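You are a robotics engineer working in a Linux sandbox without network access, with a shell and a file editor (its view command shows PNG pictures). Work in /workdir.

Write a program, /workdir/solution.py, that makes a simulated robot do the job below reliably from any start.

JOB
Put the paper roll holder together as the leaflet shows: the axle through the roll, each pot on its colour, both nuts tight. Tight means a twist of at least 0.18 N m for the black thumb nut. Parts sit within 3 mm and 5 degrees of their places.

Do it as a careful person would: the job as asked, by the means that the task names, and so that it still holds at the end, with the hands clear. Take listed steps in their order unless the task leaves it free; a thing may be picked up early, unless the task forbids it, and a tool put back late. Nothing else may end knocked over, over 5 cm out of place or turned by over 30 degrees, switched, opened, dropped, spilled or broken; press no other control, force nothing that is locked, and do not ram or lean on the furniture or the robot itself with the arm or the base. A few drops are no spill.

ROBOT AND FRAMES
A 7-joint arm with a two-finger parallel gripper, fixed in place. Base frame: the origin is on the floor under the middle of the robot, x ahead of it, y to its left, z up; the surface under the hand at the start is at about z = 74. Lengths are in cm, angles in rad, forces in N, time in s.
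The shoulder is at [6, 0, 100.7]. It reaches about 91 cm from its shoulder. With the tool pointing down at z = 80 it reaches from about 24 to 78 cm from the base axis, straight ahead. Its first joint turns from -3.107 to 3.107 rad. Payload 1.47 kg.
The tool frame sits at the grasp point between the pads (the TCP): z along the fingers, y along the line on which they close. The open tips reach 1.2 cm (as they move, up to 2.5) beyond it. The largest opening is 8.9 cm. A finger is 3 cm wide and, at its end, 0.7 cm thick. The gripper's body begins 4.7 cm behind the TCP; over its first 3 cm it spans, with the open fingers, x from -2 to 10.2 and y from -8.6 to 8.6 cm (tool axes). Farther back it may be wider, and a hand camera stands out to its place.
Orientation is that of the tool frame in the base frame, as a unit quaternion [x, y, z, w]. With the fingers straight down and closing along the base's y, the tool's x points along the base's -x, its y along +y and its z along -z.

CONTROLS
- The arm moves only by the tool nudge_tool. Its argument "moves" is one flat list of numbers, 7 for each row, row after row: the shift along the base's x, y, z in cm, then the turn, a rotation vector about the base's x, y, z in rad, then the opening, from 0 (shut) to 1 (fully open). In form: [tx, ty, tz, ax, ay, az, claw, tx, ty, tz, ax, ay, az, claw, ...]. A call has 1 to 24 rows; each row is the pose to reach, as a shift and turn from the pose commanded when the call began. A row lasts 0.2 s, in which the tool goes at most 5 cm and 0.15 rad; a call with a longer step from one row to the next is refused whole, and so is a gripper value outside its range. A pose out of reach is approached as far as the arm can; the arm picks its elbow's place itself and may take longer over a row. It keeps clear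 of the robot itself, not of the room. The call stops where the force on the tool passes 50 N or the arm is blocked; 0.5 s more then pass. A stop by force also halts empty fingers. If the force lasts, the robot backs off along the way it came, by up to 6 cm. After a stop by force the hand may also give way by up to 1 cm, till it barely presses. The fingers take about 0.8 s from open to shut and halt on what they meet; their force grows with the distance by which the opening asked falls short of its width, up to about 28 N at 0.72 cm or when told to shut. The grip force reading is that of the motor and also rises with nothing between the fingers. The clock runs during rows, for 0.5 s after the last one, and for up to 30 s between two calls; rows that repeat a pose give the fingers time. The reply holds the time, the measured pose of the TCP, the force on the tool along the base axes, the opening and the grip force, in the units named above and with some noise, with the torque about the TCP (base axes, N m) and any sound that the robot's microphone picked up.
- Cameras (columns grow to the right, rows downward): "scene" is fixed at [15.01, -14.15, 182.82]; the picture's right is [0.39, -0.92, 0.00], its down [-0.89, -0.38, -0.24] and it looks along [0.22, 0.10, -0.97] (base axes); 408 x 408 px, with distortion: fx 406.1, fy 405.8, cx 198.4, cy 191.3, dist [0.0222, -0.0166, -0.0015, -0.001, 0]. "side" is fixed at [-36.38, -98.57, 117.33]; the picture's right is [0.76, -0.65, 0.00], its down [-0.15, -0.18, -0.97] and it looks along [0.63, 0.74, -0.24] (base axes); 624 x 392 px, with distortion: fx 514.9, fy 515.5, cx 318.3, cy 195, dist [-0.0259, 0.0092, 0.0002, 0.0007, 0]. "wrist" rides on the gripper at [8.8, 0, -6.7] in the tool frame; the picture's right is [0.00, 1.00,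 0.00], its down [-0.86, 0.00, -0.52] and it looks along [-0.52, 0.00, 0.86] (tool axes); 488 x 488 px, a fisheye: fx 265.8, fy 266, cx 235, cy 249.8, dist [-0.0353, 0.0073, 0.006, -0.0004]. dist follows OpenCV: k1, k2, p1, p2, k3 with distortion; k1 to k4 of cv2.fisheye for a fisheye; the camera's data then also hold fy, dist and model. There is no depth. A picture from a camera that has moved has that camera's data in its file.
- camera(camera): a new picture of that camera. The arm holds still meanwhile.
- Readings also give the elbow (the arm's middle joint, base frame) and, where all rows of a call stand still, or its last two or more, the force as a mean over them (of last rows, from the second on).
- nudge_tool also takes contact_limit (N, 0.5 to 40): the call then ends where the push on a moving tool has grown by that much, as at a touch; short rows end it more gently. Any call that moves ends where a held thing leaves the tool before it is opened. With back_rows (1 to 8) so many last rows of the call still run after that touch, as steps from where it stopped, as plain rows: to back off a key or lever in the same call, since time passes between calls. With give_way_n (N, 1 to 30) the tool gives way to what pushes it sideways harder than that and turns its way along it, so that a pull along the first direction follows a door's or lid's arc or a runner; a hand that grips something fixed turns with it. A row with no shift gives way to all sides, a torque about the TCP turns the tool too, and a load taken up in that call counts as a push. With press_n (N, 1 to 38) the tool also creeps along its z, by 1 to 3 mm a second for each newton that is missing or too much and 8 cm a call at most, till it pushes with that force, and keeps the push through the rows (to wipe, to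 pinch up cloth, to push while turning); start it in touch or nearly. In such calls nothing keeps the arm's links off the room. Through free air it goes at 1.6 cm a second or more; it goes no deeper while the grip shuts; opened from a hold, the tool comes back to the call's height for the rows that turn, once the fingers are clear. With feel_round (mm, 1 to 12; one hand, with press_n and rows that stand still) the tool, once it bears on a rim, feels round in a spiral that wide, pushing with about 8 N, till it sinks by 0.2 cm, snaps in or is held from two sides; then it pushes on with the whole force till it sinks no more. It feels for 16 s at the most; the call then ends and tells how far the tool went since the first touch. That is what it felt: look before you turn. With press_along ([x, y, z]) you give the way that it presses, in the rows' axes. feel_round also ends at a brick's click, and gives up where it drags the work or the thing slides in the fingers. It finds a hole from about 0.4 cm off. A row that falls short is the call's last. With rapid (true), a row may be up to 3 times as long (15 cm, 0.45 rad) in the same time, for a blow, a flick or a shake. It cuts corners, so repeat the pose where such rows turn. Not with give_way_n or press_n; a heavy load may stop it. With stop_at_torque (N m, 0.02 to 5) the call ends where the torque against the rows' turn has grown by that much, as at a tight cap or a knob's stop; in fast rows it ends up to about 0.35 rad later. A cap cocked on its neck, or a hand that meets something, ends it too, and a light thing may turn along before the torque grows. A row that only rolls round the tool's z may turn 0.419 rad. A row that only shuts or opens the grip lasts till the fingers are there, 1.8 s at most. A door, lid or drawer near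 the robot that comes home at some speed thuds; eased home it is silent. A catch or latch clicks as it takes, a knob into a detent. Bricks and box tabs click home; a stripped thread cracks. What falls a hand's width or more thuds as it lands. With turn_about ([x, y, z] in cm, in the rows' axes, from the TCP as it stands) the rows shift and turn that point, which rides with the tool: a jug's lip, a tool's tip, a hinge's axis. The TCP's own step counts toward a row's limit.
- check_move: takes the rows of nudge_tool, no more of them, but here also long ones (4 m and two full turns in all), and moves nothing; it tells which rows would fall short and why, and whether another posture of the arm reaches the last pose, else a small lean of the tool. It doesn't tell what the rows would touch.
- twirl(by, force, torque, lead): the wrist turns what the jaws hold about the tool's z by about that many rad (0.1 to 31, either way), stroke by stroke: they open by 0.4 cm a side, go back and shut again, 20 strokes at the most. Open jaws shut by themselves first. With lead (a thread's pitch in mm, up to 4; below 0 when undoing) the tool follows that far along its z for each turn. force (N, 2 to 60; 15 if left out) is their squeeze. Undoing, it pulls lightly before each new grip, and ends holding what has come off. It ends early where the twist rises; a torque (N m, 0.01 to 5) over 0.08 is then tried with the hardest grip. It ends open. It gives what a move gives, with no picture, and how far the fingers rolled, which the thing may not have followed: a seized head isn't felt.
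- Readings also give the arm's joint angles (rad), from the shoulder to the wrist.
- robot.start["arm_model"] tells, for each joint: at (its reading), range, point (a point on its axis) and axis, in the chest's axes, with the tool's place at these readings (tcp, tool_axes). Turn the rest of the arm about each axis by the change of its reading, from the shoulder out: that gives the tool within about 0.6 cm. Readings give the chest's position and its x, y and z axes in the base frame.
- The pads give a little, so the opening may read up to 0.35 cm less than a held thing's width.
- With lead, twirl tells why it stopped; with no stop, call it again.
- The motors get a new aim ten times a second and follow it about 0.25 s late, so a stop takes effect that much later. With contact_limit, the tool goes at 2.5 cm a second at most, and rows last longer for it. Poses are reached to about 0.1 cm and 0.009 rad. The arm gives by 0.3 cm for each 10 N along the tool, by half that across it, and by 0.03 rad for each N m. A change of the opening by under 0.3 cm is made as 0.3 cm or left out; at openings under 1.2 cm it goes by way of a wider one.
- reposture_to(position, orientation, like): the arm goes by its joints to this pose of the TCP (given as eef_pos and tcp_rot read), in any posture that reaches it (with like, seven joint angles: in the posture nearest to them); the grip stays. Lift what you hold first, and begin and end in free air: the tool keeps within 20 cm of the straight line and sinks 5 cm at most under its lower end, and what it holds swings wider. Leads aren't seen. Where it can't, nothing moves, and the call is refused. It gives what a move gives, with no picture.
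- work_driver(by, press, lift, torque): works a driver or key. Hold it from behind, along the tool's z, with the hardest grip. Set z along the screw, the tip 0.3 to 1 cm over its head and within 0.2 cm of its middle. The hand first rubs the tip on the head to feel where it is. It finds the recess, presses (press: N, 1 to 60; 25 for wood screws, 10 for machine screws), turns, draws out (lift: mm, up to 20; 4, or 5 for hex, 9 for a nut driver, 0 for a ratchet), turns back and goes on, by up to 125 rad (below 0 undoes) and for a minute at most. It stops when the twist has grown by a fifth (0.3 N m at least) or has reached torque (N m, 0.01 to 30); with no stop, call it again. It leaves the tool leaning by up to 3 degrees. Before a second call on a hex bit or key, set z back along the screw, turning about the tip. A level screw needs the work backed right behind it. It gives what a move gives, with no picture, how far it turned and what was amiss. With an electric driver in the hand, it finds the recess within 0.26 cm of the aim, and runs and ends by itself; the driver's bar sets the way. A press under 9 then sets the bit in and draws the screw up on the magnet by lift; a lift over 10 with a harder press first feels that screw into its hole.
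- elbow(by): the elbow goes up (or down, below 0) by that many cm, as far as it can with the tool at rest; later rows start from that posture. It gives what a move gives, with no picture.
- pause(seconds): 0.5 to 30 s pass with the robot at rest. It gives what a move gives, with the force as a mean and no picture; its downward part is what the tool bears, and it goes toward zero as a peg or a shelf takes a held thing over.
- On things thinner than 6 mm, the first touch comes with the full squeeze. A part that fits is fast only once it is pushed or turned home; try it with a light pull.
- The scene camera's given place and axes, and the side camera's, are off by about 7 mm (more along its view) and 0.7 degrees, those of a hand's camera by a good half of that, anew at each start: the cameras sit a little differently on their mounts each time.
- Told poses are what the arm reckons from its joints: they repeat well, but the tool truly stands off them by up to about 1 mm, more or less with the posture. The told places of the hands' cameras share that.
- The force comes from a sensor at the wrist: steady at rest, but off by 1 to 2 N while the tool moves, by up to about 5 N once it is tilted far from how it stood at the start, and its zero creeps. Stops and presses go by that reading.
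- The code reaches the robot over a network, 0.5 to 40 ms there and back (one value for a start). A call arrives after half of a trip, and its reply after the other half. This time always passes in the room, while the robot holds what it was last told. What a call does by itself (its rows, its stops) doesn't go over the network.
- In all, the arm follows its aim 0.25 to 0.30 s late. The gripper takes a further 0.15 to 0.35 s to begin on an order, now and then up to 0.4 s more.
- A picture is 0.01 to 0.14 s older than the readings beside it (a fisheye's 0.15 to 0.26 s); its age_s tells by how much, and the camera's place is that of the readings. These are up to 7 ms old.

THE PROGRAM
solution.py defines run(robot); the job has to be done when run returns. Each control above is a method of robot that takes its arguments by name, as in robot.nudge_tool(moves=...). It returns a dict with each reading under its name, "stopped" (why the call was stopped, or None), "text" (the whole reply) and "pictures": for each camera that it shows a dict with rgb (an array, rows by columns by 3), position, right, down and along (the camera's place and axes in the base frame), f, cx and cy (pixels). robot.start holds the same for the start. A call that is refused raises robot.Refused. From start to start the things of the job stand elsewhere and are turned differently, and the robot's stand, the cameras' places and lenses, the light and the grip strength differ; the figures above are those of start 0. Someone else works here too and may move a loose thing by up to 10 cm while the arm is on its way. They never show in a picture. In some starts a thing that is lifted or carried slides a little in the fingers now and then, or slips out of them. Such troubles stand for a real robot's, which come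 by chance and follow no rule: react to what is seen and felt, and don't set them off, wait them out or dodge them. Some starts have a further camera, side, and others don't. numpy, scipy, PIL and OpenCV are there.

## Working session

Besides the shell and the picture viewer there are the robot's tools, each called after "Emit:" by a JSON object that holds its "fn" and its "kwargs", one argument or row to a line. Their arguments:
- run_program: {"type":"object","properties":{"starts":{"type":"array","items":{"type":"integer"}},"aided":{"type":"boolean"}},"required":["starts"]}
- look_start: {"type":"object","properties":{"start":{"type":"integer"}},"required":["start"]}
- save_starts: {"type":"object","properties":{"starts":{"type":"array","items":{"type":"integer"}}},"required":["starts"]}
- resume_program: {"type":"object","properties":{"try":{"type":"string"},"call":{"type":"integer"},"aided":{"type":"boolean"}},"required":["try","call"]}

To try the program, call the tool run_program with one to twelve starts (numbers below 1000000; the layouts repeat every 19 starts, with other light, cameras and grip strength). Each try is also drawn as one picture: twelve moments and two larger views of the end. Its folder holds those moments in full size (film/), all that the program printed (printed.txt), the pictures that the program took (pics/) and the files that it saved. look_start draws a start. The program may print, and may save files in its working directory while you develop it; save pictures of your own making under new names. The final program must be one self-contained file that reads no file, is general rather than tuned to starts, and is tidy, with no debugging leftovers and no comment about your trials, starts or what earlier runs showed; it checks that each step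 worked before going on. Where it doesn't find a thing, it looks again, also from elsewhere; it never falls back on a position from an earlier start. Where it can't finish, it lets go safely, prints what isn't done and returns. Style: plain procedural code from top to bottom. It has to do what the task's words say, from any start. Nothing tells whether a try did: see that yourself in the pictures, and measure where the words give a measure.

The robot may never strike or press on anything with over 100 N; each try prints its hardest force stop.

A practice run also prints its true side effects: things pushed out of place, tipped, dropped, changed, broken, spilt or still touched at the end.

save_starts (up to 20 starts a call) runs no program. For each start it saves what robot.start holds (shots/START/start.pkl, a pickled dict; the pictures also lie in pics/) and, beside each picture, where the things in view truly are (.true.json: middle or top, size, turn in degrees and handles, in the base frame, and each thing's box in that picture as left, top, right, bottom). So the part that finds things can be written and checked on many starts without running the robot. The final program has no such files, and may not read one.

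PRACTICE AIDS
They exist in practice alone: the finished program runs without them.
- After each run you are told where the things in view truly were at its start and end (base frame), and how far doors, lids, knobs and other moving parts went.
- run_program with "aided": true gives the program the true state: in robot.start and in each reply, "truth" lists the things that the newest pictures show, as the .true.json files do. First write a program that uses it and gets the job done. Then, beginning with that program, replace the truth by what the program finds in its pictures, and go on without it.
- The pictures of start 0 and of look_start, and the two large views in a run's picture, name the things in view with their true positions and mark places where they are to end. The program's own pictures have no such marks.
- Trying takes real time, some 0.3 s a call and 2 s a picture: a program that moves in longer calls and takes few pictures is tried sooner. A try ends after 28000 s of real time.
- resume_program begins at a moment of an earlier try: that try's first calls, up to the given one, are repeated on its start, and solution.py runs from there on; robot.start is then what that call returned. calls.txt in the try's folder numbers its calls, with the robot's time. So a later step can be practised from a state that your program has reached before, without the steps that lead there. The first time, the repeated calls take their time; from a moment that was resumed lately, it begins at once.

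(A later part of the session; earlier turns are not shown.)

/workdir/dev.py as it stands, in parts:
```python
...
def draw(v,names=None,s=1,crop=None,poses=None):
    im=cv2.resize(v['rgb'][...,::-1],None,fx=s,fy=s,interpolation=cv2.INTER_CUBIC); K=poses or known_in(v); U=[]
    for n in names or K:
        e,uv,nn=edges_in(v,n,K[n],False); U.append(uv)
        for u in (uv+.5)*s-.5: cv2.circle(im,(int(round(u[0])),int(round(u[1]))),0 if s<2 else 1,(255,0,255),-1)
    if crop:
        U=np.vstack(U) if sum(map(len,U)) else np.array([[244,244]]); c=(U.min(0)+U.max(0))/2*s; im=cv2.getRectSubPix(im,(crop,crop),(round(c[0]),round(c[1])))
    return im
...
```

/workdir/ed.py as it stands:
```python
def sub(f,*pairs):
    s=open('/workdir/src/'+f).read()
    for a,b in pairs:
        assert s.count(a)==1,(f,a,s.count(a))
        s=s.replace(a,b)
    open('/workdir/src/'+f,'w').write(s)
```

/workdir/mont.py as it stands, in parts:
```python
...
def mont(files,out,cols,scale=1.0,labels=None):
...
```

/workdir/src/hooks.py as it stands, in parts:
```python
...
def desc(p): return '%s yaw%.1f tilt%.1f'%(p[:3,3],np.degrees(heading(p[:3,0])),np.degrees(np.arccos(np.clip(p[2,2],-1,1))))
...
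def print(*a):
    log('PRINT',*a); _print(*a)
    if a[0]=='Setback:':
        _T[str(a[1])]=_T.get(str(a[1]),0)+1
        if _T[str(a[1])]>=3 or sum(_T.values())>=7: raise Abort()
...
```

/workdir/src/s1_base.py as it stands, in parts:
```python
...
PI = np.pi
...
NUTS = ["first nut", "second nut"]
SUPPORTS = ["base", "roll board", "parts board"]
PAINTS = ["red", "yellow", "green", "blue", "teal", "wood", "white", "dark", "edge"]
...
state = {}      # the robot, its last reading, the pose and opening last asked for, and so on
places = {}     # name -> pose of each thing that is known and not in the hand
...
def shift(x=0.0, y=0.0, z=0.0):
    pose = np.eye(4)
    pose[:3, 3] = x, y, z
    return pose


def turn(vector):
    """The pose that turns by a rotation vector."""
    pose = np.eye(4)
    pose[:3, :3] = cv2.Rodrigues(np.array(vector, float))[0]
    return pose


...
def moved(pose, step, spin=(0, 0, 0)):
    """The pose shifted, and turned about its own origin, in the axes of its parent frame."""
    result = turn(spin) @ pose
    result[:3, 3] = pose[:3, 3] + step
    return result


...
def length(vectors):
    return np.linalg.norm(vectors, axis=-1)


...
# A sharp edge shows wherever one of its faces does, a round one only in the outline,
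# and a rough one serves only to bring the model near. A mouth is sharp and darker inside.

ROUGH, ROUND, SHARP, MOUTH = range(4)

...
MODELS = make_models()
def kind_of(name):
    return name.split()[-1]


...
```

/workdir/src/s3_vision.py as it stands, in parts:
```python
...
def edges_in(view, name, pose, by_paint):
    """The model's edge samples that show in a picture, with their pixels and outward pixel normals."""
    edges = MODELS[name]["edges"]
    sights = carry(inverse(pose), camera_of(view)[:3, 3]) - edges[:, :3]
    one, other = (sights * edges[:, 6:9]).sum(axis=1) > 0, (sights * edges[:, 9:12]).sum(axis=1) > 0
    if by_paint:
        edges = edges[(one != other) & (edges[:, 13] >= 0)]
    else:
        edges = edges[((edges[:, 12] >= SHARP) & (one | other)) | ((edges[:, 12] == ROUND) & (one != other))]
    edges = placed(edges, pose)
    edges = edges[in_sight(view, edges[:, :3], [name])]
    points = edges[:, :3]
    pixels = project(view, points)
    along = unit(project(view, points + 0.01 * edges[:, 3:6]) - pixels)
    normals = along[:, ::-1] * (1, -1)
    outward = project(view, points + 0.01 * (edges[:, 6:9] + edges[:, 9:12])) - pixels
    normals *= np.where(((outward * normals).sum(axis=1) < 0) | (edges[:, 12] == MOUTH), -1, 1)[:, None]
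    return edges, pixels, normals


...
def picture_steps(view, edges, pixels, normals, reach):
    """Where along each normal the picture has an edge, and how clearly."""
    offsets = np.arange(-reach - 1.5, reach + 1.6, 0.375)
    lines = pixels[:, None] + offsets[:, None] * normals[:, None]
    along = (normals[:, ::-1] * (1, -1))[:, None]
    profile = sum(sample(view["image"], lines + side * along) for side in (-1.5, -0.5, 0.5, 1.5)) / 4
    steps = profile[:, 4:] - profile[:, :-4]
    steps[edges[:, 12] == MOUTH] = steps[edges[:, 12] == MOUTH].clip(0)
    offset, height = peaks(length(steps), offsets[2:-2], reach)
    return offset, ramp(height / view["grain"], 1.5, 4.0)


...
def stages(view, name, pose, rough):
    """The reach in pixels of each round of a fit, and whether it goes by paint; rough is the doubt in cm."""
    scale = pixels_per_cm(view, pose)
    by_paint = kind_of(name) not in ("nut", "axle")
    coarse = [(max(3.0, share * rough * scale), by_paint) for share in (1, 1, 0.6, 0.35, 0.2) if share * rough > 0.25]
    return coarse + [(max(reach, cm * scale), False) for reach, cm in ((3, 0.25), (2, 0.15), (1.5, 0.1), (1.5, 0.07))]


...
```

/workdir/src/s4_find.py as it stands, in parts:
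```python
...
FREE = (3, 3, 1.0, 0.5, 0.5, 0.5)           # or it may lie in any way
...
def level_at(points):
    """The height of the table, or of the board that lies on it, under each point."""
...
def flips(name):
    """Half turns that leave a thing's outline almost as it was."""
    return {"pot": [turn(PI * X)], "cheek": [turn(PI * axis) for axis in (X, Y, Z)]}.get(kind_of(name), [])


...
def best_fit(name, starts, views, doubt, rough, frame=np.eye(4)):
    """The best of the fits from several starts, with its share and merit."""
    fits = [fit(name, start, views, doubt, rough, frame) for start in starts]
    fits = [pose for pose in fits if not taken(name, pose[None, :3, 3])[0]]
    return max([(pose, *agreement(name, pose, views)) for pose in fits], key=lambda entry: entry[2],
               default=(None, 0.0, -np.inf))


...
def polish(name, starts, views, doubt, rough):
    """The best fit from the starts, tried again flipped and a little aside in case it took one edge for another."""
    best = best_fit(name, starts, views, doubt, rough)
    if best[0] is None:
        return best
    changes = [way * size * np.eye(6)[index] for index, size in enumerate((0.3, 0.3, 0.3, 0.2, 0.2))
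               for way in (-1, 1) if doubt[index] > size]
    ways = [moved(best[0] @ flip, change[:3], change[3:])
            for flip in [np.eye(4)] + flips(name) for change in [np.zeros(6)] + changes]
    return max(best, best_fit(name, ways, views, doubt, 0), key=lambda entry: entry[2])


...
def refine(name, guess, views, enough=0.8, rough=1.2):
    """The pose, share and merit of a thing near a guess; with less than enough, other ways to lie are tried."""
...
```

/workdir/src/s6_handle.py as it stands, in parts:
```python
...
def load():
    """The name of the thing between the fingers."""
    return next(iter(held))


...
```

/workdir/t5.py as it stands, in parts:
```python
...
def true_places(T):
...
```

```bash
cd /workdir; export OMP_NUM_THREADS=1; python3 - <<'EOF'
from t5 import *
V=at('015_start22',35,[34]); n='blue pot'; g=places[n]; t=tru(V[1],'blue'); print(t,desc(g))
r=refine(n,g,V); print(desc(r[0]),r[1:])
R=[]
for a in np.arange(8)*PI/4:
    s=shift(*t[0][0])@turn(0.19*np.array([np.cos(a),np.sin(a),0])); R.append(best_fit(n,[s],V,FREE,0)); print(desc(R[-1][0]),R[-1][1:])
b=max(R,key=lambda e:e[2])
ims=[draw(v,[n],3,400,{n:p}) for p in (r[0],b[0]) for v in V]
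V,T=load('013_start36'); P=true_places(T); places.update(P); n='second nut'; p=P[n]
vs=[v for v in V if not isinstance(v['tag'],str) and length(np.array(v['tag'][1])-p[:3,3])<.2]
p=p@turn(PI/2*X); r=best_fit(n,[p],vs,FREE,0); print(r[1:]); 
ims+=[draw(v,[n],5,400,{n:r[0]}) for v in vs]; ims+=[draw(v,[n],1,400,{n:r[0]}) for v in vs]
mont(ims,'v/a.png',4)
EOF
```

```text
[([53.3, 0.4, 78.5], 77.0, 11)] [53.27  0.28 78.17] yaw-137.1 tilt3.0
[53.14  0.11 78.32] yaw-136.1 tilt180.0 (np.float64(0.5439775235006457), np.float64(11.55923539057941))
[53.24  0.5  78.56] yaw-8.9 tilt11.6 (np.float64(0.4740444968902121), np.float64(7.333571551514694))
[53.25  0.48 78.52] yaw5.3 tilt12.1 (np.float64(0.29318279476117887), np.float64(-46.88834436640752))
[53.25  0.4  78.53] yaw2.1 tilt11.2 (np.float64(0.28242941580506076), np.float64(-49.43332233750708))
[53.31  0.34 78.53] yaw-1.8 tilt10.7 (np.float64(0.2930323090242976), np.float64(-46.77637191075931))
[53.27  0.36 78.45] yaw-0.5 tilt10.1 (np.float64(0.39485832338088195), np.float64(-16.377077955878065))
[53.3   0.36 78.45] yaw1.3 tilt11.0 (np.float64(0.3775417651462369), np.float64(-21.954845160690212))
[53.32  0.4  78.44] yaw0.1 tilt11.4 (np.float64(0.4494022460294467), np.float64(-0.18291271498932815))
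[53.37  0.45 78.54] yaw-2.4 tilt11.1 (np.float64(0.7118333826216964), np.float64(81.16834861272588))
(np.float64(0.5780232311341225), np.float64(19.20348467011837))
```

View /workdir/v/a.png

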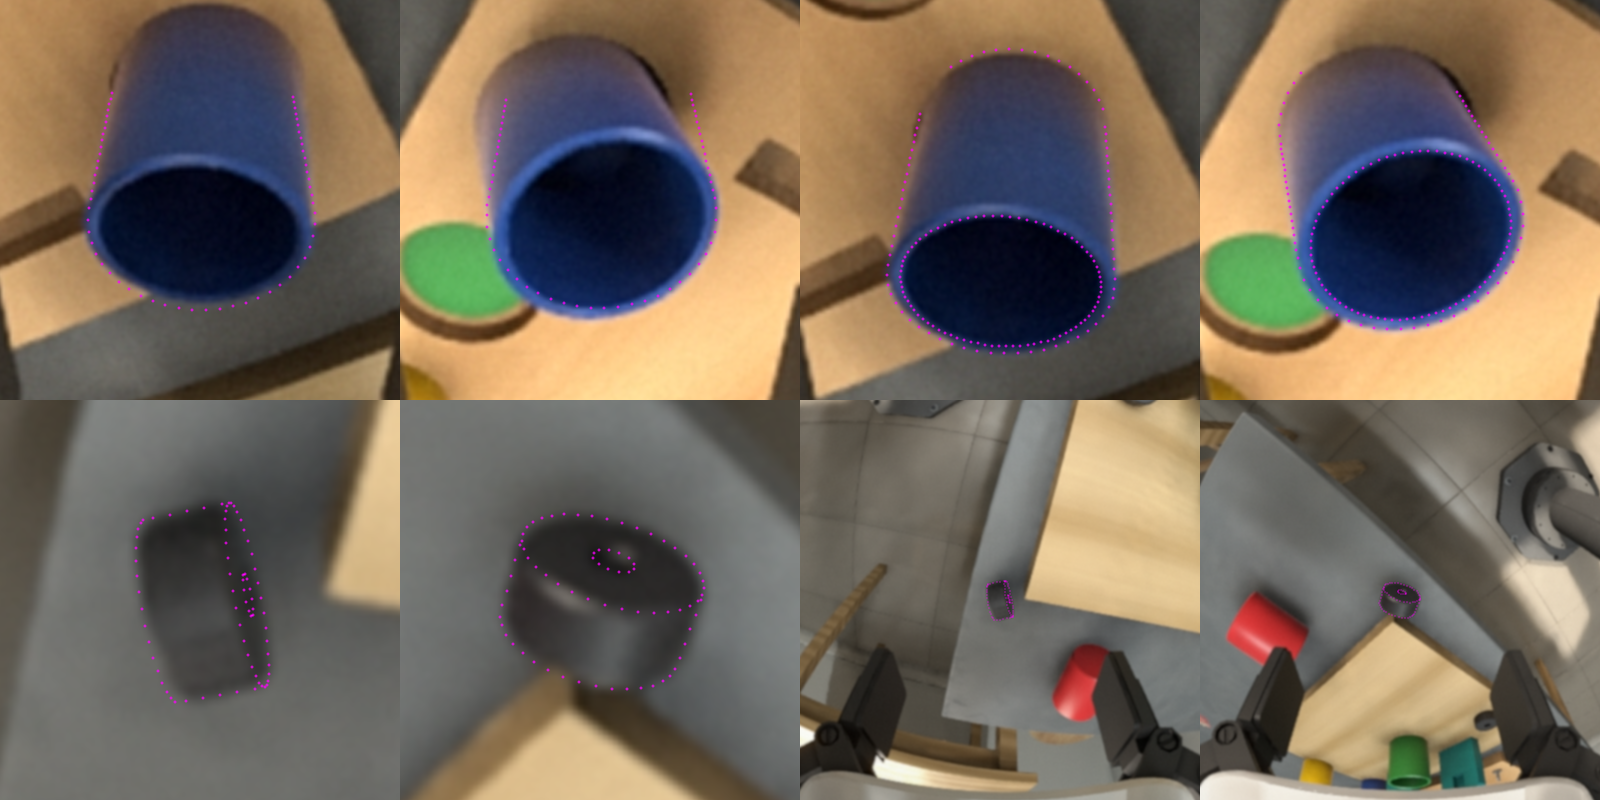

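```bash
cd /workdir; export OMP_NUM_THREADS=1; cat > t12.py <<'EOF'
from t5 import *
rng=np.random.default_rng(1)
if sys.argv[1]=='a':
    V=at('015_start22',35,[34]); n='blue pot'; t=np.array(tru(V[1],'blue')[0][0]); t0=time.time()
    print('pot',['%.2f/%.2f'%(r[1],length(r[0][:3,3]-t)) for r in [refine(n,moved(shift(*t),rng.normal(0,.3,3)),V) for _ in range(6)]],'%.1f'%((time.time()-t0)/6))
for s in sys.argv[2:]:
    V,T=load('013_start'+s); P=true_places(T); places.update(P); pl=pickle.load(open(f'v/places{s}.pkl','rb'))
    for b in SUPPORTS[1:]: places[b]=pl[b]; places[b][2,3]=state['table']+1.8
    for n in NUTS:
        p=P[n]
        if p[2,3]-level_at(p[None,:3,3])[0]<1 and s!='30': continue
        vs=[v for v in V if not isinstance(v['tag'],str) and length(np.array(v['tag'][1])-p[:3,3])<.2]; t0=time.time()
        print(s,n,['%.2f/%.2f'%(r[1],length(r[0][:3,3]-p[:3,3])) for r in [refine(n,moved(p,rng.normal(0,.4,3)),vs) for _ in range(6)]],'%.1f'%((time.time()-t0)/6),flush=True)
EOF
(python3 t12.py a 22 27 > o1.txt 2>&1 &  python3 t12.py b 30 31 33 36 > o2.txt 2>&1; wait); cat o1.txt o2.txt
python3 - <<'EOF'
from ed import sub
sub('s1_base.py',('''A mouth is sharp and darker inside.

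ROUGH, ROUND, SHARP, MOUTH = range(4)''','''A mouth, and the outline of a
# black thing, must be darker inside than outside.

ROUGH, ROUND, SHARP, MOUTH, BLACK = range(5)'''))
sub('s3_vision.py',('''    edges = MODELS[name]["edges"]
    sights''','''    edges = MODELS[name]["edges"].copy()
    sights'''),
('''    if by_paint:
        edges = edges[(one != other) & (edges[:, 13] >= 0)]''','''    edges[(one != other) & (edges[:, 13] == PAINTS.index("dark")), 12] = BLACK
    if by_paint:
        edges = edges[(one != other) & (edges[:, 13] >= 0)]'''),
('''steps[edges[:, 12] == MOUTH] = steps[edges[:, 12] == MOUTH].clip(0)''','''steps[edges[:, 12] >= MOUTH] = steps[edges[:, 12] >= MOUTH].clip(0)'''),
('''by_paint = kind_of(name) not in ("nut", "axle")''','''by_paint = rough >= 1 and kind_of(name) not in ("nut", "axle")'''))
sub('s4_find.py',('''    if best[0] is None:
        return best
    changes''','''    changes'''),
('''    ways = [moved(best[0] @ flip, change[:3], change[3:])
            for flip in [np.eye(4)] + flips(name) for change in [np.zeros(6)] + changes]
    return max(best, best_fit(name, ways, views, doubt, 0), key=lambda entry: entry[2])
''','''    for rough in () if best[0] is None else (0.7, 0) if doubt == FREE else (0,):
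        ways = [moved(best[0] @ flip, change[:3], change[3:])
                for flip in [np.eye(4)] + flips(name) for change in [np.zeros(6)] + changes]
        best = max(best, best_fit(name, ways, views, doubt, rough), key=lambda entry: entry[2])
    return best
'''))
EOF
(python3 t12.py a 22 27 > o1.txt 2>&1 &  python3 t12.py b 30 31 33 36 > o2.txt 2>&1; wait); cat o1.txt o2.txt
```

```text
pot ['0.53/0.36', '0.55/0.36', '0.55/0.36', '0.52/0.35', '0.55/0.36', '0.54/0.36'] 2.0
22 first nut ['0.66/0.03', '0.65/0.03', '0.39/1.64', '0.65/0.03', '0.52/0.39', '0.52/0.29'] 1.2
27 first nut ['0.59/0.54', '0.71/0.28', '0.72/0.26', '0.71/0.28', '0.71/0.25', '0.71/0.26'] 1.1
27 second nut ['0.55/0.67', '0.47/1.03', '0.60/0.12', '0.65/0.16', '0.66/0.17', '0.65/0.16'] 1.2
30 first nut ['0.75/0.09', '0.75/0.09', '0.75/0.09', '0.75/0.09', '0.75/0.09', '0.75/0.09'] 1.4
30 second nut ['0.74/0.09', '0.74/0.09', '0.42/1.45', '0.74/0.09', '0.74/0.09', '0.73/0.08'] 1.3
31 second nut ['0.54/0.30', '0.60/1.18', '0.53/0.08', '0.74/0.14', '0.74/0.14', '0.52/0.16'] 1.1
33 first nut ['0.60/0.82', '0.64/0.16', '0.64/0.16', '0.64/0.16', '0.64/0.17', '0.64/0.17'] 1.2
36 second nut ['0.56/0.15', '0.57/0.14', '0.56/0.14', '0.58/0.16', '0.55/0.15', '0.56/0.15'] 1.1
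pot ['0.72/0.10', '0.72/0.10', '0.72/0.10', '0.72/0.10', '0.73/0.11', '0.72/0.11'] 3.0
22 first nut ['0.66/0.04', '0.66/0.04', '0.36/1.08', '0.65/0.03', '0.54/0.26', '0.66/0.04'] 1.5
27 first nut ['0.62/0.27', '0.61/0.27', '0.62/0.27', '0.61/0.24', '0.65/0.09', '0.62/0.27'] 1.5
27 second nut ['0.55/0.11', '0.54/0.12', '0.54/0.11', '0.54/0.12', '0.54/0.11', '0.56/0.11'] 1.5
30 first nut ['0.74/0.09', '0.75/0.09', '0.75/0.08', '0.75/0.09', '0.75/0.09', '0.75/0.09'] 1.7
30 second nut ['0.73/0.08', '0.73/0.08', '0.32/0.95', '0.73/0.08', '0.73/0.08', '0.73/0.08'] 1.6
31 second nut ['0.60/0.86', '0.58/0.72', '0.61/0.13', '0.60/0.13', '0.60/0.14', '0.52/0.23'] 1.6
33 first nut ['0.51/0.18', '0.52/0.19', '0.53/0.19', '0.52/0.19', '0.53/1.00', '0.53/0.19'] 1.6
36 second nut ['0.53/0.15', '0.54/0.15', '0.54/0.15', '0.53/0.15', '0.54/0.15', '0.55/0.15'] 1.5
```

```bash
cd /workdir; ls; wc -l src/*.py; cat mk.sh; cat src/s1_base.py
```

```text
col.py
col2.py
dev.py
e1.py
e2.py
e3.py
e4.py
ed.py
explib.py
geo.py
kin.py
lay.py
m1.py
m2.py
m3.py
m4.py
meas.py
mk.sh
mont.py
o1.txt
o2.txt
pics
runs
shots
solution.py
src
start0
t1.py
t10.py
t11.py
t12.py
t2.py
t3.py
t4.py
t5.py
t6.py
t7.py
t8.py
t9.py
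v
   34 src/c1.py
   70 src/hooks.py
    8 src/m2.py
   31 src/m3.py
   19 src/m4.py
   12 src/m5.py
   56 src/mech.py
   51 src/mlib.py
  326 src/s1_base.py
  181 src/s2_arm.py
  273 src/s3_vision.py
  225 src/s4_find.py
  158 src/s5_look.py
  263 src/s6_handle.py
  316 src/s7_job.py
 2023 total
#!/bin/bash
cd /workdir
cat src/s[1-9]_*.py src/hooks.py > solution.py
if [ -n "$1" ]; then python3 - "$1" <<'PY' >> solution.py
import sys,pickle,base64
b=base64.b64encode(open(sys.argv[1],'rb').read()).decode()
print('''import base64
_S=pickle.loads(base64.b64decode(%r))
def survey():
    places.update(_S['places']); held.update(_S['held']); state.update(_S['state']); state['aim']=tool_pose()
'''%b)
PY
fi
python3 -c "import ast;ast.parse(open('solution.py').read())"
"""Puts the paper roll holder together: pots, cheeks, roll on its axle, guide bar, thumb nuts.

Lengths are in cm, angles in rad, and a pose is a 4 x 4 matrix in the robot's base frame.
Each thing has a small model. It is found by its colour in the hand camera's pictures and
then measured by fitting the model's edges to the edges in the pictures.
"""
from contextlib import suppress
from functools import lru_cache
from itertools import islice, product

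import cv2
import numpy as np
from scipy.spatial import ConvexHull
from scipy.spatial.transform import Rotation

X, Y, Z = np.eye(3)
PI = np.pi

# The kit. Places on the base are counted from the middle of its top.
BASE_THICK, BOARD_THICK = 2.3, 1.8
RECESS_X = {"red": -10.5, "yellow": -3.5, "green": 3.5, "blue": 10.5}
RECESS_Y, RECESS_DEPTH = 7.6, 1.0
SLOT_X, SLOT_DEPTH, BOARD_SLOT_DEPTH = 12.0, 1.47, 1.2
STUD_X, STUD_Y, STUD_HEIGHT, WASHER = 12.6, -8.8, 2.0, 0.08
POT_RADIUS, POT_HEIGHT = 2.5, 5.6
CHEEK_THICK, CHEEK_WIDTH, CHEEK_HEIGHT, NOTCH_DEPTH = 1.6, 5.6, 8.6, 3.25
ROLL_RADIUS, CORE_RADIUS, ROLL_LENGTH = 2.8, 1.0, 21.0
AXLE_RADIUS, AXLE_LENGTH, AXLE_CHAMFER = 0.8, 23.8, 0.12
BAR_LENGTH, BAR_WIDTH, BAR_THICK = 28.0, 2.2, 1.0
NUT_RADIUS, NUT_HEIGHT, NUT_PITCH, NUT_TRAVEL = 1.38, 1.3, 0.1, 0.6

POTS = [colour + " pot" for colour in RECESS_X]
CHEEKS = ["first cheek", "second cheek"]
NUTS = ["first nut", "second nut"]
SUPPORTS = ["base", "roll board", "parts board"]
PAINTS = ["red", "yellow", "green", "blue", "teal", "wood", "white", "dark", "edge"]

# The robot, and the table's height until it has been measured.
TABLE = 74.0
FULL_OPENING = 8.9
SHOULDER = np.array([6.0, 0.0, 100.7])
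CAMERA_POST = np.array([-8.3, 17.5])
WRIST_BEHIND = 24.7

state = {}      # the robot, its last reading, the pose and opening last asked for, and so on
places = {}     # name -> pose of each thing that is known and not in the hand
held = {}       # name -> pose in the tool frame of what the hand carries


class Stuck(Exception):
    """A step cannot go on."""


# ---------------------------------------------------------------- poses

def shift(x=0.0, y=0.0, z=0.0):
    pose = np.eye(4)
    pose[:3, 3] = x, y, z
    return pose


def turn(vector):
    """The pose that turns by a rotation vector."""
    pose = np.eye(4)
    pose[:3, :3] = cv2.Rodrigues(np.array(vector, float))[0]
    return pose


def turn_of(pose):
    return Rotation.from_matrix(pose[:3, :3]).as_rotvec()


def moved(pose, step, spin=(0, 0, 0)):
    """The pose shifted, and turned about its own origin, in the axes of its parent frame."""
    result = turn(spin) @ pose
    result[:3, 3] = pose[:3, 3] + step
    return result


def between(start, end, share):
    return moved(start, share * (end - start)[:3, 3], share * turn_of(end @ inverse(start)))


def inverse(pose):
    return np.linalg.inv(pose)


def carry(pose, points):
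    return np.asarray(points, float) @ pose[:3, :3].T + pose[:3, 3]


def length(vectors):
    return np.linalg.norm(vectors, axis=-1)


def unit(vectors):
    return vectors / (length(vectors)[..., None] + 1e-12)


def wrap(angle):
    return (angle + PI) % (2 * PI) - PI


def heading(vector):
    return np.arctan2(vector[1], vector[0])


def bearing(pose):
    return heading(pose[:3, 3] - SHOULDER)


def gap(one, other):
    return length((one - other)[:3, 3])


def tool_down(yaw, tilt=0.0):
    """Fingers down with the camera towards yaw; a tilt swings the fingers that way too."""
    return turn(yaw * Z) @ turn(PI * X) @ turn(tilt * Y)


# ---------------------------------------------------------------- models
# An edge sample is a row: point, tangent, the normals of its two faces, sort, paint.
# A sharp edge shows wherever one of its faces does, a round one only in the outline,
# and a rough one serves only to bring the model near. A mouth, and the outline of a
# black thing, must be darker inside than outside.

ROUGH, ROUND, SHARP, MOUTH, BLACK = range(5)


def circle(radius, x=0.0, y=0.0, corners=36):
    angles = np.arange(corners) * 2 * PI / corners
    return np.c_[x + radius * np.cos(angles), y + radius * np.sin(angles)]


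def rectangle(along, across, x=0.0, y=0.0):
    return np.array([(-1, -1), (1, -1), (1, 1), (-1, 1)]) * (along / 2, across / 2) + (x, y)


def edge(start, end, one, other, spacing, sort=SHARP, paint=None):
    start, end = np.array(start, float), np.array(end, float)
    count = max(1, round(length(end - start) / spacing))
    points = start + (np.arange(count)[:, None] + 0.5) / count * (end - start)
    rest = np.r_[unit(end - start), one, other, sort, PAINTS.index(paint) if paint else -1]
    return np.c_[points, np.tile(rest, (count, 1))]


def sides(profile):
    """Start, end and outward normal of each side of an anticlockwise profile."""
    ends = np.roll(profile, -1, axis=0)
    return [(a, b, unit(np.array([b[1] - a[1], a[0] - b[0], 0]))) for a, b in zip(profile, ends)]


def rim(profile, z, spacing, up=1.0, inward=0.0, sort=SHARP):
    """The rim of an opening in a flat face, seen from the side that up and inward point to."""
    return np.vstack([edge((*a, z), (*b, z), up * Z - inward * out, up * Z - inward * out, spacing, sort)
                      for a, b, out in sides(profile)])


def patch(profile, z, paint):
    """The outline of a flat patch of paint."""
    return np.vstack([edge((*a, z), (*b, z), Z + 0.1 * out, 0.1 * out - Z, 1.0, ROUGH, paint)
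                      for a, b, out in sides(profile)])


def placed(edges, frame):
    directions = edges[:, 3:12].reshape(-1, 3) @ frame[:3, :3].T
    return np.c_[carry(frame, edges[:, :3]), directions.reshape(-1, 9), edges[:, 12:]]


def planes_of(corners):
    return np.unique(ConvexHull(corners).equations.round(4), axis=0)


def prism(profile, low, high, paint, spacing, frame=np.eye(4), more=()):
    """The model of a convex prism along z, with further edges, all turned by frame."""
    walls = sides(profile)
    edges, sort = list(more), SHARP if len(walls) < 9 else ROUND
    for (a, b, out), before in zip(walls, walls[-1:] + walls):
        edges.append(edge((*a, high), (*b, high), Z, out, spacing, SHARP, paint))
        edges.append(edge((*a, low), (*b, low), -Z, out, spacing, SHARP, paint))
        edges.append(edge((*a, low), (*a, high), before[2], out, spacing, sort, paint))
    edges = placed(np.vstack(edges), frame)
    corners = carry(frame, [(*corner, z) for corner in profile for z in (low, high)])
    cloud = np.vstack([corners, edges[:, :3]])
    cloud = cloud[np.unique((cloud / 0.6).round(), axis=0, return_index=True)[1]]
    return {"edges": edges, "solids": [planes_of(corners)], "corners": corners, "cloud": cloud,
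            "paint": paint, "radius": length(corners).max()}


def base_model():
    more = []
    for colour, x in RECESS_X.items():
        disc = circle(2.19, x, RECESS_Y)
        more += [rim(circle(2.55, x, RECESS_Y), 0, 0.5), patch(disc, -0.9, colour),
                 rim(disc, -0.9, 0.5, 0.2, 0.9)]
    for side in (-1, 1):
        more += [rim(rectangle(1.63, 5.63, side * SLOT_X), 0, 0.35),
                 rim(circle(0.92, side * STUD_X, STUD_Y, 24), WASHER, 0.5)]
    model = prism(rectangle(32, 23), -BASE_THICK, 0, "wood", 0.9, more=more)
    model["edges"][model["edges"][:, 2] < -1.1, 12] = ROUGH
    for side in (-1, 1):
        stud = prism(circle(0.3, side * STUD_X, STUD_Y, 8), 0, STUD_HEIGHT, None, 1.0)
        model["solids"] += stud["solids"]
    return model


def cheek_model():
    """Its notch opens upwards and to +x."""
    top, face, back = CHEEK_HEIGHT / 2, CHEEK_THICK / 2, -0.15
    half = [(CHEEK_WIDTH / 2, -top), (CHEEK_WIDTH / 2, top - 0.8), (2.2, top)]
    profile = np.array(half + [(-y, z) for y, z in half[::-1]])
    model = prism(profile, -face, face, "teal", 0.3, turn(2 * PI / 3 * unit(X + Y + Z)))
    x, y, z = model["edges"][:, :3].T
    floor = top - NOTCH_DEPTH
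    notch = [edge((back, -1.2, top), (back, 1.2, top), Z, Z, 0.15),
             edge((face, -0.84, floor), (face, 0.84, floor), X, X, 0.2)]
    for side in (-1, 1):
        notch += [edge((back, side * 1.2, top), (face, side * 1.2, top), Z, Z, 0.15),
                  edge((face, side * 0.84, floor), (face, side * 0.84, top - 0.85), X, X, 0.2)]
    model["edges"] = np.vstack([model["edges"][~((x > 0) & (abs(y) < 1.3) & (z > 0))]] + notch)
    return model


def make_models():
    lying, shank = turn(PI / 2 * Y), AXLE_LENGTH / 2 - AXLE_CHAMFER
    mouth = [rim(circle(2.2, corners=80), POT_HEIGHT / 2, 0.5, sort=MOUTH)]
    core = [rim(circle(CORE_RADIUS)[::side], side * ROLL_LENGTH / 2, 0.5, side, sort=MOUTH) for side in (-1, 1)]
    holes = [rim(circle(0.36, x, 0, 16), side * BAR_THICK / 2, 0.5, side)
             for x in (-STUD_X, STUD_X) for side in (-1, 1)]
    bore = [rim(circle(0.33, corners=12), side * NUT_HEIGHT / 2, 0.5, side) for side in (-1, 1)]
    board = prism(rectangle(30, 25), -BOARD_THICK, 0, "wood", 1.0)
    wedge = np.array([(-9.65, 0), (9.65, 0), (0, 26.5)])
    models = {
        "base": base_model(), "roll board": board, "parts board": board,
        "leaflet": prism(wedge, -21, 21, "white", 1.0, turn(PI / 2 * X)),
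        "roll": prism(circle(ROLL_RADIUS, corners=48), -ROLL_LENGTH / 2, ROLL_LENGTH / 2, "white", 0.5,
                      lying, core),
        "axle": prism(circle(AXLE_RADIUS, corners=24), -shank, shank, "wood", 0.4, lying),
        "bar": prism(rectangle(BAR_LENGTH, BAR_WIDTH), -BAR_THICK / 2, BAR_THICK / 2, "teal", 0.4, more=holes),
    }
    front = models["leaflet"]["edges"][models["leaflet"]["edges"][:, 0] < 0.01]
    models["leaflet"].update(edges=front, cloud=front[:, :3])
    for colour in RECESS_X:
        pot = prism(circle(POT_RADIUS, corners=48), -POT_HEIGHT / 2, POT_HEIGHT / 2, colour, 0.3, more=mouth)
        pot["edges"][len(mouth[0]):, 12] = ROUND
        models[colour + " pot"] = pot
    for cheek, nut in zip(CHEEKS, NUTS):
        models[cheek] = cheek_model()
        models[nut] = prism(circle(NUT_RADIUS), -NUT_HEIGHT / 2, NUT_HEIGHT / 2, "dark", 0.25, more=bore)
    return models


MODELS = make_models()


def kind_of(name):
    return name.split()[-1]


def round_axis(name):
    return {"pot": Z, "nut": Z, "roll": X, "axle": X}.get(kind_of(name))


@lru_cache(maxsize=None)
def symmetries(name):
    """The turns that leave a thing as it was; those about a round thing's axis come in steps."""
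    halves = [0 * X] + {"nut": [X], "roll": [Z], "axle": [Z], "bar": [X, Y, Z]}.get(kind_of(name), [])
    spins = [0 * X] if round_axis(name) is None else [step * PI / 12 * round_axis(name) for step in range(24)]
    return np.array([turn(PI * half) @ turn(spin) for half in halves for spin in spins])


def tip_reach(opening):
    """How far the finger tips reach beyond the TCP at an opening."""
    return np.sqrt(5.5 ** 2 - (3.5465 - (FULL_OPENING - opening) / 2) ** 2) - 3.004


@lru_cache(maxsize=None)
def hand_parts(opening):
    """Surface points of the hand's convex parts in the tool frame; the finger blades come first."""
    inner, tip = opening / 2, tip_reach(opening)
    elbow = max(inner + 4.2, 6.3)
    finger = [((-1.5, 1.5, inner, inner + 0.7, tip), (-1.5, 1.5, inner, inner + 1.3, tip - 3.9), 0.5),
              ((-1.5, 1.5, inner, inner + 1.6, tip - 3.9), (-1.5, 1.5, inner, inner + 3.3, tip - 5.8), 0.9),
              ((-1.5, 1.5, inner, inner + 3.3, tip - 5.8), (-1.5, 1.5, 1.0, elbow, -6.5), 1.2),
              ((-1.5, 1.5, 1.0, elbow, -6.5), (-1.5, 1.5, 1.0, elbow, -8.5), 1.5)]
    body = [((-2.7, 2.7, -5.3, 5.3, -4.7), (-3.75, 3.75, -4.5, 4.5, -15.0), 1.4),
            ((7.2, 10.2, -1.7, 1.7, -5.3), (7.2, 11.8, -1.7, 1.7, -8.2), 1.0),
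            ((3.0, 11.8, -1.7, 1.7, -8.2), (3.0, 11.0, -1.7, 1.7, -12.0), 1.8),
            ((-5.6, -3.0, -2.0, 2.0, -7.5), (-5.6, -3.0, -2.0, 2.0, -12.5), 1.8),
            ((-4.0, 4.0, -4.0, 4.0, -15.0), (-4.5, 4.5, -4.5, 4.5, -29.0), 3.0)]
    parts = []
    for (front, back, spacing), side in list(product(finger, (1, -1))) + list(product(body, (1,))):
        sizes = (front[1] - front[0], back[3] - back[2], front[4] - back[4])
        grid = np.array(list(product(*[np.linspace(0, 1, 2 + int(abs(size) / spacing)) for size in sizes])))
        a, b, c = grid[((grid == 0) | (grid == 1)).any(axis=1)].T
        x0, x1, y0, y1, z = (np.array(front) + c[:, None] * (np.array(back) - front)).T
        parts.append(np.c_[x0 + a * (x1 - x0), side * (y0 + b * (y1 - y0)), z])
    return parts


def hand_cloud(opening):
    return np.vstack(hand_parts(round(opening, 1)))


def distance_to(name, pose, points):
    """Distance of each point from a thing; below zero inside it, and rather too small than too great."""
    local = carry(inverse(pose), points)
    corners = MODELS[name]["corners"]
    rough = np.maximum(local - corners.max(axis=0), corners.min(axis=0) - local).max(axis=1)
    near = rough < 4
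    if near.any():
        rough[near] = np.min([(local[near] @ planes[:, :3].T + planes[:, 3]).max(axis=1)
                              for planes in MODELS[name]["solids"]], axis=0)
    return rough


def clearance(points, but=()):
    """The least distance from the points to the table and the known things; the leaflet counts as nearer."""
    least = points[:, 2].min() - state["table"]
    low = points[points[:, 2] < state["table"] + 16]
    for name, pose in places.items():
        if name == "leaflet":
            least = min(least, distance_to(name, pose, points).min() - 0.7)
        elif name not in but and len(low):
            least = min(least, distance_to(name, pose, low).min())
    return least
```

```bash
cd /workdir; cat src/s2_*.py; cat src/hooks.py hooks.py 2>/dev/null
```

```text
# ---------------------------------------------------------------- the arm

def arm_at(joints):
    """Each joint's place and axis, and the tool's pose, at these joint angles."""
    model, chain = state["arm"], state["chest"]
    points, axes = [], []
    for point, axis, angle, start in zip(model["point"], model["axis"], joints, model["at"]):
        points.append(chain[:3, :3] @ point + chain[:3, 3])
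        axes.append(chain[:3, :3] @ axis)
        joint = turn(np.multiply(axis, angle - start))
        joint[:3, 3] = point - joint[:3, :3] @ point
        chain = chain @ joint
    tool = shift(*model["tcp"])
    tool[:3, :3] = np.transpose(model["tool_axes"])
    return np.array(points), np.array(axes), chain @ tool


def solve_arm(pose, joints):
    """Joint angles near the given ones, with the same third one, that give a tool pose; or None."""
    joints = np.array(joints, float)
    for _ in range(30):
        points, axes, tool = arm_at(joints)
        error = np.r_[(pose - tool)[:3, 3] / 30, turn_of(pose @ inverse(tool))]
        if abs(error).max() < 1e-3:
            return joints
        jacobian = np.vstack([np.cross(axes, tool[:3, 3] - points).T / 30, axes.T])
        jacobian[:, 2] = 0
        step = np.linalg.solve(jacobian.T @ jacobian + 1e-3 * np.eye(7), jacobian.T @ error)
        joints += step * min(1, 0.5 / abs(step).max())
    return None


def within_reach(pose):
    wrist = carry(pose, -WRIST_BEHIND * Z)
    return 24 < length(wrist - SHOULDER) < 71 and length((wrist - SHOULDER)[:2]) > 17


def posture_for(pose):
    """Joint angles for a tool pose, elbow up, off the joints' ends and the camera's post; or None."""
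    if not within_reach(pose):
        return None
    spare = np.array([0.15, 0.15, 0.15, 0.07, 0.15, 0.15, 0.2])
    low, high = np.transpose(state["arm"]["range"]) + (spare, -spare)
    first = bearing(pose @ shift(z=-WRIST_BEHIND))
    for swivel in (0.0, -0.4, 0.4, -0.8, 0.8):
        joints = solve_arm(pose, [first, 0.2, swivel, 1.6, 0.0, 1.2, first - heading(pose[:3, 1]) - PI / 2])
        if joints is None:
            return None
        joints[6] = wrap(joints[6])
        if length(arm_at(joints)[0][3, :2] - CAMERA_POST) > 13:
            return joints if (joints > low).all() and (joints < high).all() else None
    return None


def tool_pose():
    """The tool's pose as last measured."""
    pose = shift(*state["reading"]["eef_pos"])
    pose[:3, :3] = Rotation.from_quat(state["reading"]["tcp_rot"]).as_matrix()
    return pose


def command(control, aim, **arguments):
    """Runs one of the robot's controls; aim is where it should leave the tool, if that is known."""
    reading = getattr(state["robot"], control)(**arguments)
    state["reading"] = reading
    state["aim"] = tool_pose()
    if aim is not None and not reading["stopped"] and gap(aim, state["aim"]) < 0.6:
        state["aim"] = aim
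    return reading["stopped"]


def follow(poses, **options):
    """Sends one row for each tool pose; gives why the robot stopped, or None."""
    start, rows = state["aim"], []
    for pose in poses:
        rows += [*(pose - start)[:3, 3], *turn_of(pose @ inverse(start)), state["opening"] / FULL_OPENING]
    return command("nudge_tool", poses[-1], moves=[float(value) for value in rows], **options)


def move(pose, step=3.0, **options):
    """Moves the tool in a straight line, step cm a row; gives why the robot stopped, or None."""
    start = state["aim"]
    count = int(max(gap(pose, start) / step, length(turn_of(pose @ inverse(start))) / 0.12)) + 1
    poses = [between(start, pose, (row + 1) / count) for row in range(count)]
    for first in range(0, count, 24):
        stopped = follow(poses[first:first + 24], **options)
        if stopped:
            return stopped
    return None


def move_by(step, rate=3.0, **options):
    return move(moved(state["aim"], step), rate, **options)


def set_opening(opening):
    """Opens or shuts the fingers; gives the opening that they then have."""
    state["opening"] = float(np.clip(opening, 0, FULL_OPENING))
    follow([state["aim"]] * 2)
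    return state["reading"]["opening"]


def room_at(pose, but=()):
    """Clearance of the hand and its load with the tool at a pose."""
    clouds = [hand_cloud(state["reading"]["opening"])]
    clouds += [carry(grip, MODELS[name]["cloud"]) for name, grip in held.items()]
    return clearance(carry(pose, np.vstack(clouds)), but)


def room_along(start, end):
    """Clearance along a straight move, which may be as tight as it likes next to its start."""
    count = int(gap(start, end) / 1.5) + 1
    allowed = max(0.0, 1.5 - room_at(start))
    return min(room_at(between(start, end, share)) + allowed for share in np.linspace(0, 1, count + 1)[1:])


def lifted(pose, height, pull):
    """The pose raised until hand and load are height above the table, and drawn in towards the robot."""
    clouds = [hand_cloud(state["reading"]["opening"])]
    clouds += [carry(grip, MODELS[name]["cloud"]) for name, grip in held.items()]
    rise = max(0.0, state["table"] + height - carry(pose, np.vstack(clouds))[:, 2].min())
    outward = (pose[:3, 3] - SHOULDER) * (1, 1, 0)
    return moved(pose, rise * Z - unit(outward) * min(pull, max(0.0, length(outward) - 38)))


def find_way(goal):
    """The lowest free way to a pose: up, across by the joints, and down. None if there is none."""
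    heights = (5, 7, 9, 11, 14, 19, 30) if held else (12, 19, 30)
    ways = sorted(product(heights, (0, 8, 16, 28), (0, 8, 16, 28)), key=lambda way: way[0] + 0.3 * (way[1] + way[2]))
    legs = {}
    for height, *pulls in ways:
        for end, (pose, pull) in enumerate(zip((state["aim"], goal), pulls)):
            if (end, height, pull) not in legs:
                via = lifted(pose, height, pull)
                joints = posture_for(via) if end else solve_arm(via, state["reading"]["joint angles"])
                free = joints is not None and room_at(via) > 1.4 and room_along(pose, via) > 1.2
                legs[end, height, pull] = (via, joints) if free else None
        first, last = legs[0, height, pulls[0]], legs[1, height, pulls[1]]
        if first and last:
            count = int(abs((last[1] - first[1]) * (3, 3, 2, 3, 1, 1, 0.8)).max() / 0.1) + 2
            if all(room_at(arm_at(joints)[2]) > 1.4 for joints in np.linspace(first[1], last[1], count)):
                return first, last
    return None


def swing(pose, joints):
    """Goes to a pose by the joints, or straight if the robot refuses that."""
    try:
        return command("reposture_to", pose, position=pose[:3, 3].tolist(), like=joints.tolist(),
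                       orientation=Rotation.from_matrix(pose[:3, :3]).as_quat().tolist())
    except state["robot"].Refused:
        return move(pose)


def travel(goal):
    """Takes the tool to a pose in free air; tells whether it got there."""
    way = find_way(goal)
    if way is None:
        return False
    (start, first), (end, last) = way
    if gap(start, state["aim"]) > 0.3 and move(start):
        return False
    count = int(abs((last - first) * (1, 1, 1, 1, 0.5, 0.5, 0.2)).max() / 0.55) + 1
    for joints in np.linspace(first, last, count + 1)[1:-1]:
        if swing(arm_at(joints)[2], joints):
            return False
    if swing(end, last) or (gap(end, goal) > 0.01 and move(goal)):
        return False
    return gap(tool_pose(), goal) < 0.6


def begin(robot):
    chest = shift(*robot.start["chest position"])
    chest[:3, :3] = np.transpose(robot.start["chest axes"])
    state.update(robot=robot, reading=robot.start, arm=robot.start["arm_model"], chest=chest,
                 opening=FULL_OPENING, table=TABLE, mount=np.eye(4), calibrated=False, casts=[],
                 mounted=[], holes=[], misses=[], homes={}, threaded=False, tight=[])
    state["aim"] = tool_pose()
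    state["eye"] = inverse(tool_pose()) @ camera_pose(robot.start["pictures"]["wrist"])


np.set_printoptions(precision=2,suppress=True,linewidth=200)
import pickle,time as _time,traceback as _tb
LOG=open('log.txt','w'); _n=[0,0]; _T={}
def log(*a):
    LOG.write('[%d t%.0f c%.0f] '%(_n[1],state['reading']['time'],_time.process_time())+' '.join(str(x) for x in a)+'\n'); LOG.flush()
def desc(p): return '%s yaw%.1f tilt%.1f'%(p[:3,3],np.degrees(heading(p[:3,0])),np.degrees(np.arccos(np.clip(p[2,2],-1,1))))
def tdesc(t): return '%s hd%.0f lean%.0f'%(t[:3,3],np.degrees(heading(t[:3,0])),np.degrees(np.arccos(-t[2,2].clip(-1,1))))
_KEY={'base':'holder base','leaflet':'leaflet','bar':'guide bar','roll':'drawing','axle':'axle','board':'board','cheek':'cheek','nut':'nut'}
def terr(n,p):
    T=[t for t in state.get('truth') or [] if (n.split()[0]+' crayon' if 'pot' in n else _KEY[kind_of(n)]) in t['name']]
    if not T: return ''
    t=min(T,key=lambda t:length(np.array(t['centre'])-p[:3,3]))
    return 'ERR%s y%s t%s'%(p[:3,3]-t['centre'],t['yaw'],t['tilt'])
_command=command
def command(control,aim,**a):
    s=_command(control,aim,**a); _n[1]+=1; r=state['reading']
    LOG.write('   . %d %s %s t%.0f %s F%s M%s w%.2f j%.2f %s\n'%(_n[1],control,{k:v for k,v in a.items() if k not in('moves','position','like','orientation')} or '',r['time'],np.array(r['eef_pos']),np.array(r['contact_force']),np.array(r['moment']),r['opening'],r['joint angles'][6],(r['stopped'] or '')+(' || '+r['text'].split('chest axes')[-1][55:600].replace('\n',' | ') if control=='twirl' or 'feel_round' in a or 'sound' in r['text'] or 'microphone' in r['text'] else ''))); LOG.flush(); return s
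def take_view():
    state["reading"] = state["robot"].pause(seconds=0.5)
    r=state["robot"].camera(camera="wrist"); _n[1]+=2
    d=dict(state['reading']); d.update(r); d.update(places=dict(places),held=dict(held),state={k:(list(v) if isinstance(v,list) else v) for k,v in state.items() if k not in('robot','reading','truth')},mount=state['mount'],table=state['table'],calibrated=state['calibrated'])
    pickle.dump(d,open('v%03d.pkl'%_n[0],'wb')); LOG.write('   . %d view v%03d\n'%(_n[1],_n[0])); _n[0]+=1
    state['truth']=r.get('truth')
    return make_view(r["pictures"]["wrist"], tool_pose(), state["reading"]["opening"])
def _wrap(name,after=None,before=None):
    f=globals()[name]
    def g(*a,**k):
        if before: before(*a,**k)
        r=f(*a,**k)
        if after: after(r,*a,**k)
        return r
    globals()[name]=g
def _snap(tag):
    pickle.dump(dict(places=dict(places),held=dict(held),state={k:v for k,v in state.items() if k not in('robot','reading','truth')}),open('state%04d.pkl'%_n[1],'wb')); log('==== STEP',tag)
_last={}
_wrap('refine',lambda r,n,*a,**k:_last.update(share=r[1]))
_wrap('survey',lambda r:[log('survey',n,desc(p)) for n,p in places.items()])
_wrap('measure',lambda r,n,g:log('measure',n,r,'%.2f'%_last.get('share',0),*((desc(places[n]),terr(n,places[n])) if r else (desc(g),))))
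_wrap('recheck',lambda r,n,v:log(' recheck',n,r,desc(places[n]),terr(n,places[n])) if n in('base','roll') or not r else 0)
_wrap('regauge',lambda r,v:log(' regauge',load(),held[load()][:3,3],terr(load(),v['tool']@held[load()])))
_wrap('pick',None,lambda n,g,w,t:log('pick',n,w,g[:3,3],tdesc(t)))
_wrap('bring',lambda r,*a,**k:log('brought',load(),tdesc(r)))
_wrap('lower',lambda r,*a:log('lower short %.2f'%r))
_wrap('sink',lambda r,*a:log('sink',r))
_wrap('travel',lambda r,g:0 if r else log(' travel failed',tdesc(g)))
_wrap('axle_in',lambda r,roll,*a:log('axle_in',None if r is None else ((inverse(roll)@r)[:3,3],terr('axle',r))))
_wrap('free_turn',lambda r,*a:log('free_turn',r[1:]))
for _f in ('rearrange','free_hand','release','inspect','feed_axle','push_axle','screw_down'): _wrap(_f,None,lambda *a,_f=_f:log(_f,*a[:1]))
for _f in ('mount','mount_roll','mount_nut'): _wrap(_f,lambda r,n:log('DONE',n) if r else 0,_snap)
_print=print
class Abort(Exception): pass
def print(*a):
    log('PRINT',*a); _print(*a)
    if a[0]=='Setback:':
        _T[str(a[1])]=_T.get(str(a[1]),0)+1
        if _T[str(a[1])]>=3 or sum(_T.values())>=7: raise Abort()
def _limit(n):
    _T2[n]=_T2.get(n,0)+1
    if _T2[n]>7 or state['reading']['time']>LIMIT: raise Abort()
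_T2={}; LIMIT=1400
for _f in ('mount','mount_roll','mount_nut'): _wrap(_f,None,_limit)
_wrap('rather',lambda r,a,b,m:log('  slid? %.2f %.2f'%(a[1],b[1])) if m==0.2 and held and sys._getframe(2).f_code.co_name=='regauge' else 0)
import sys
_run=run
def run(robot):
    try: _run(robot)
    except Abort: log('ABORT'); _print('ABORT')
    except Exception: log(_tb.format_exc()); raise
```

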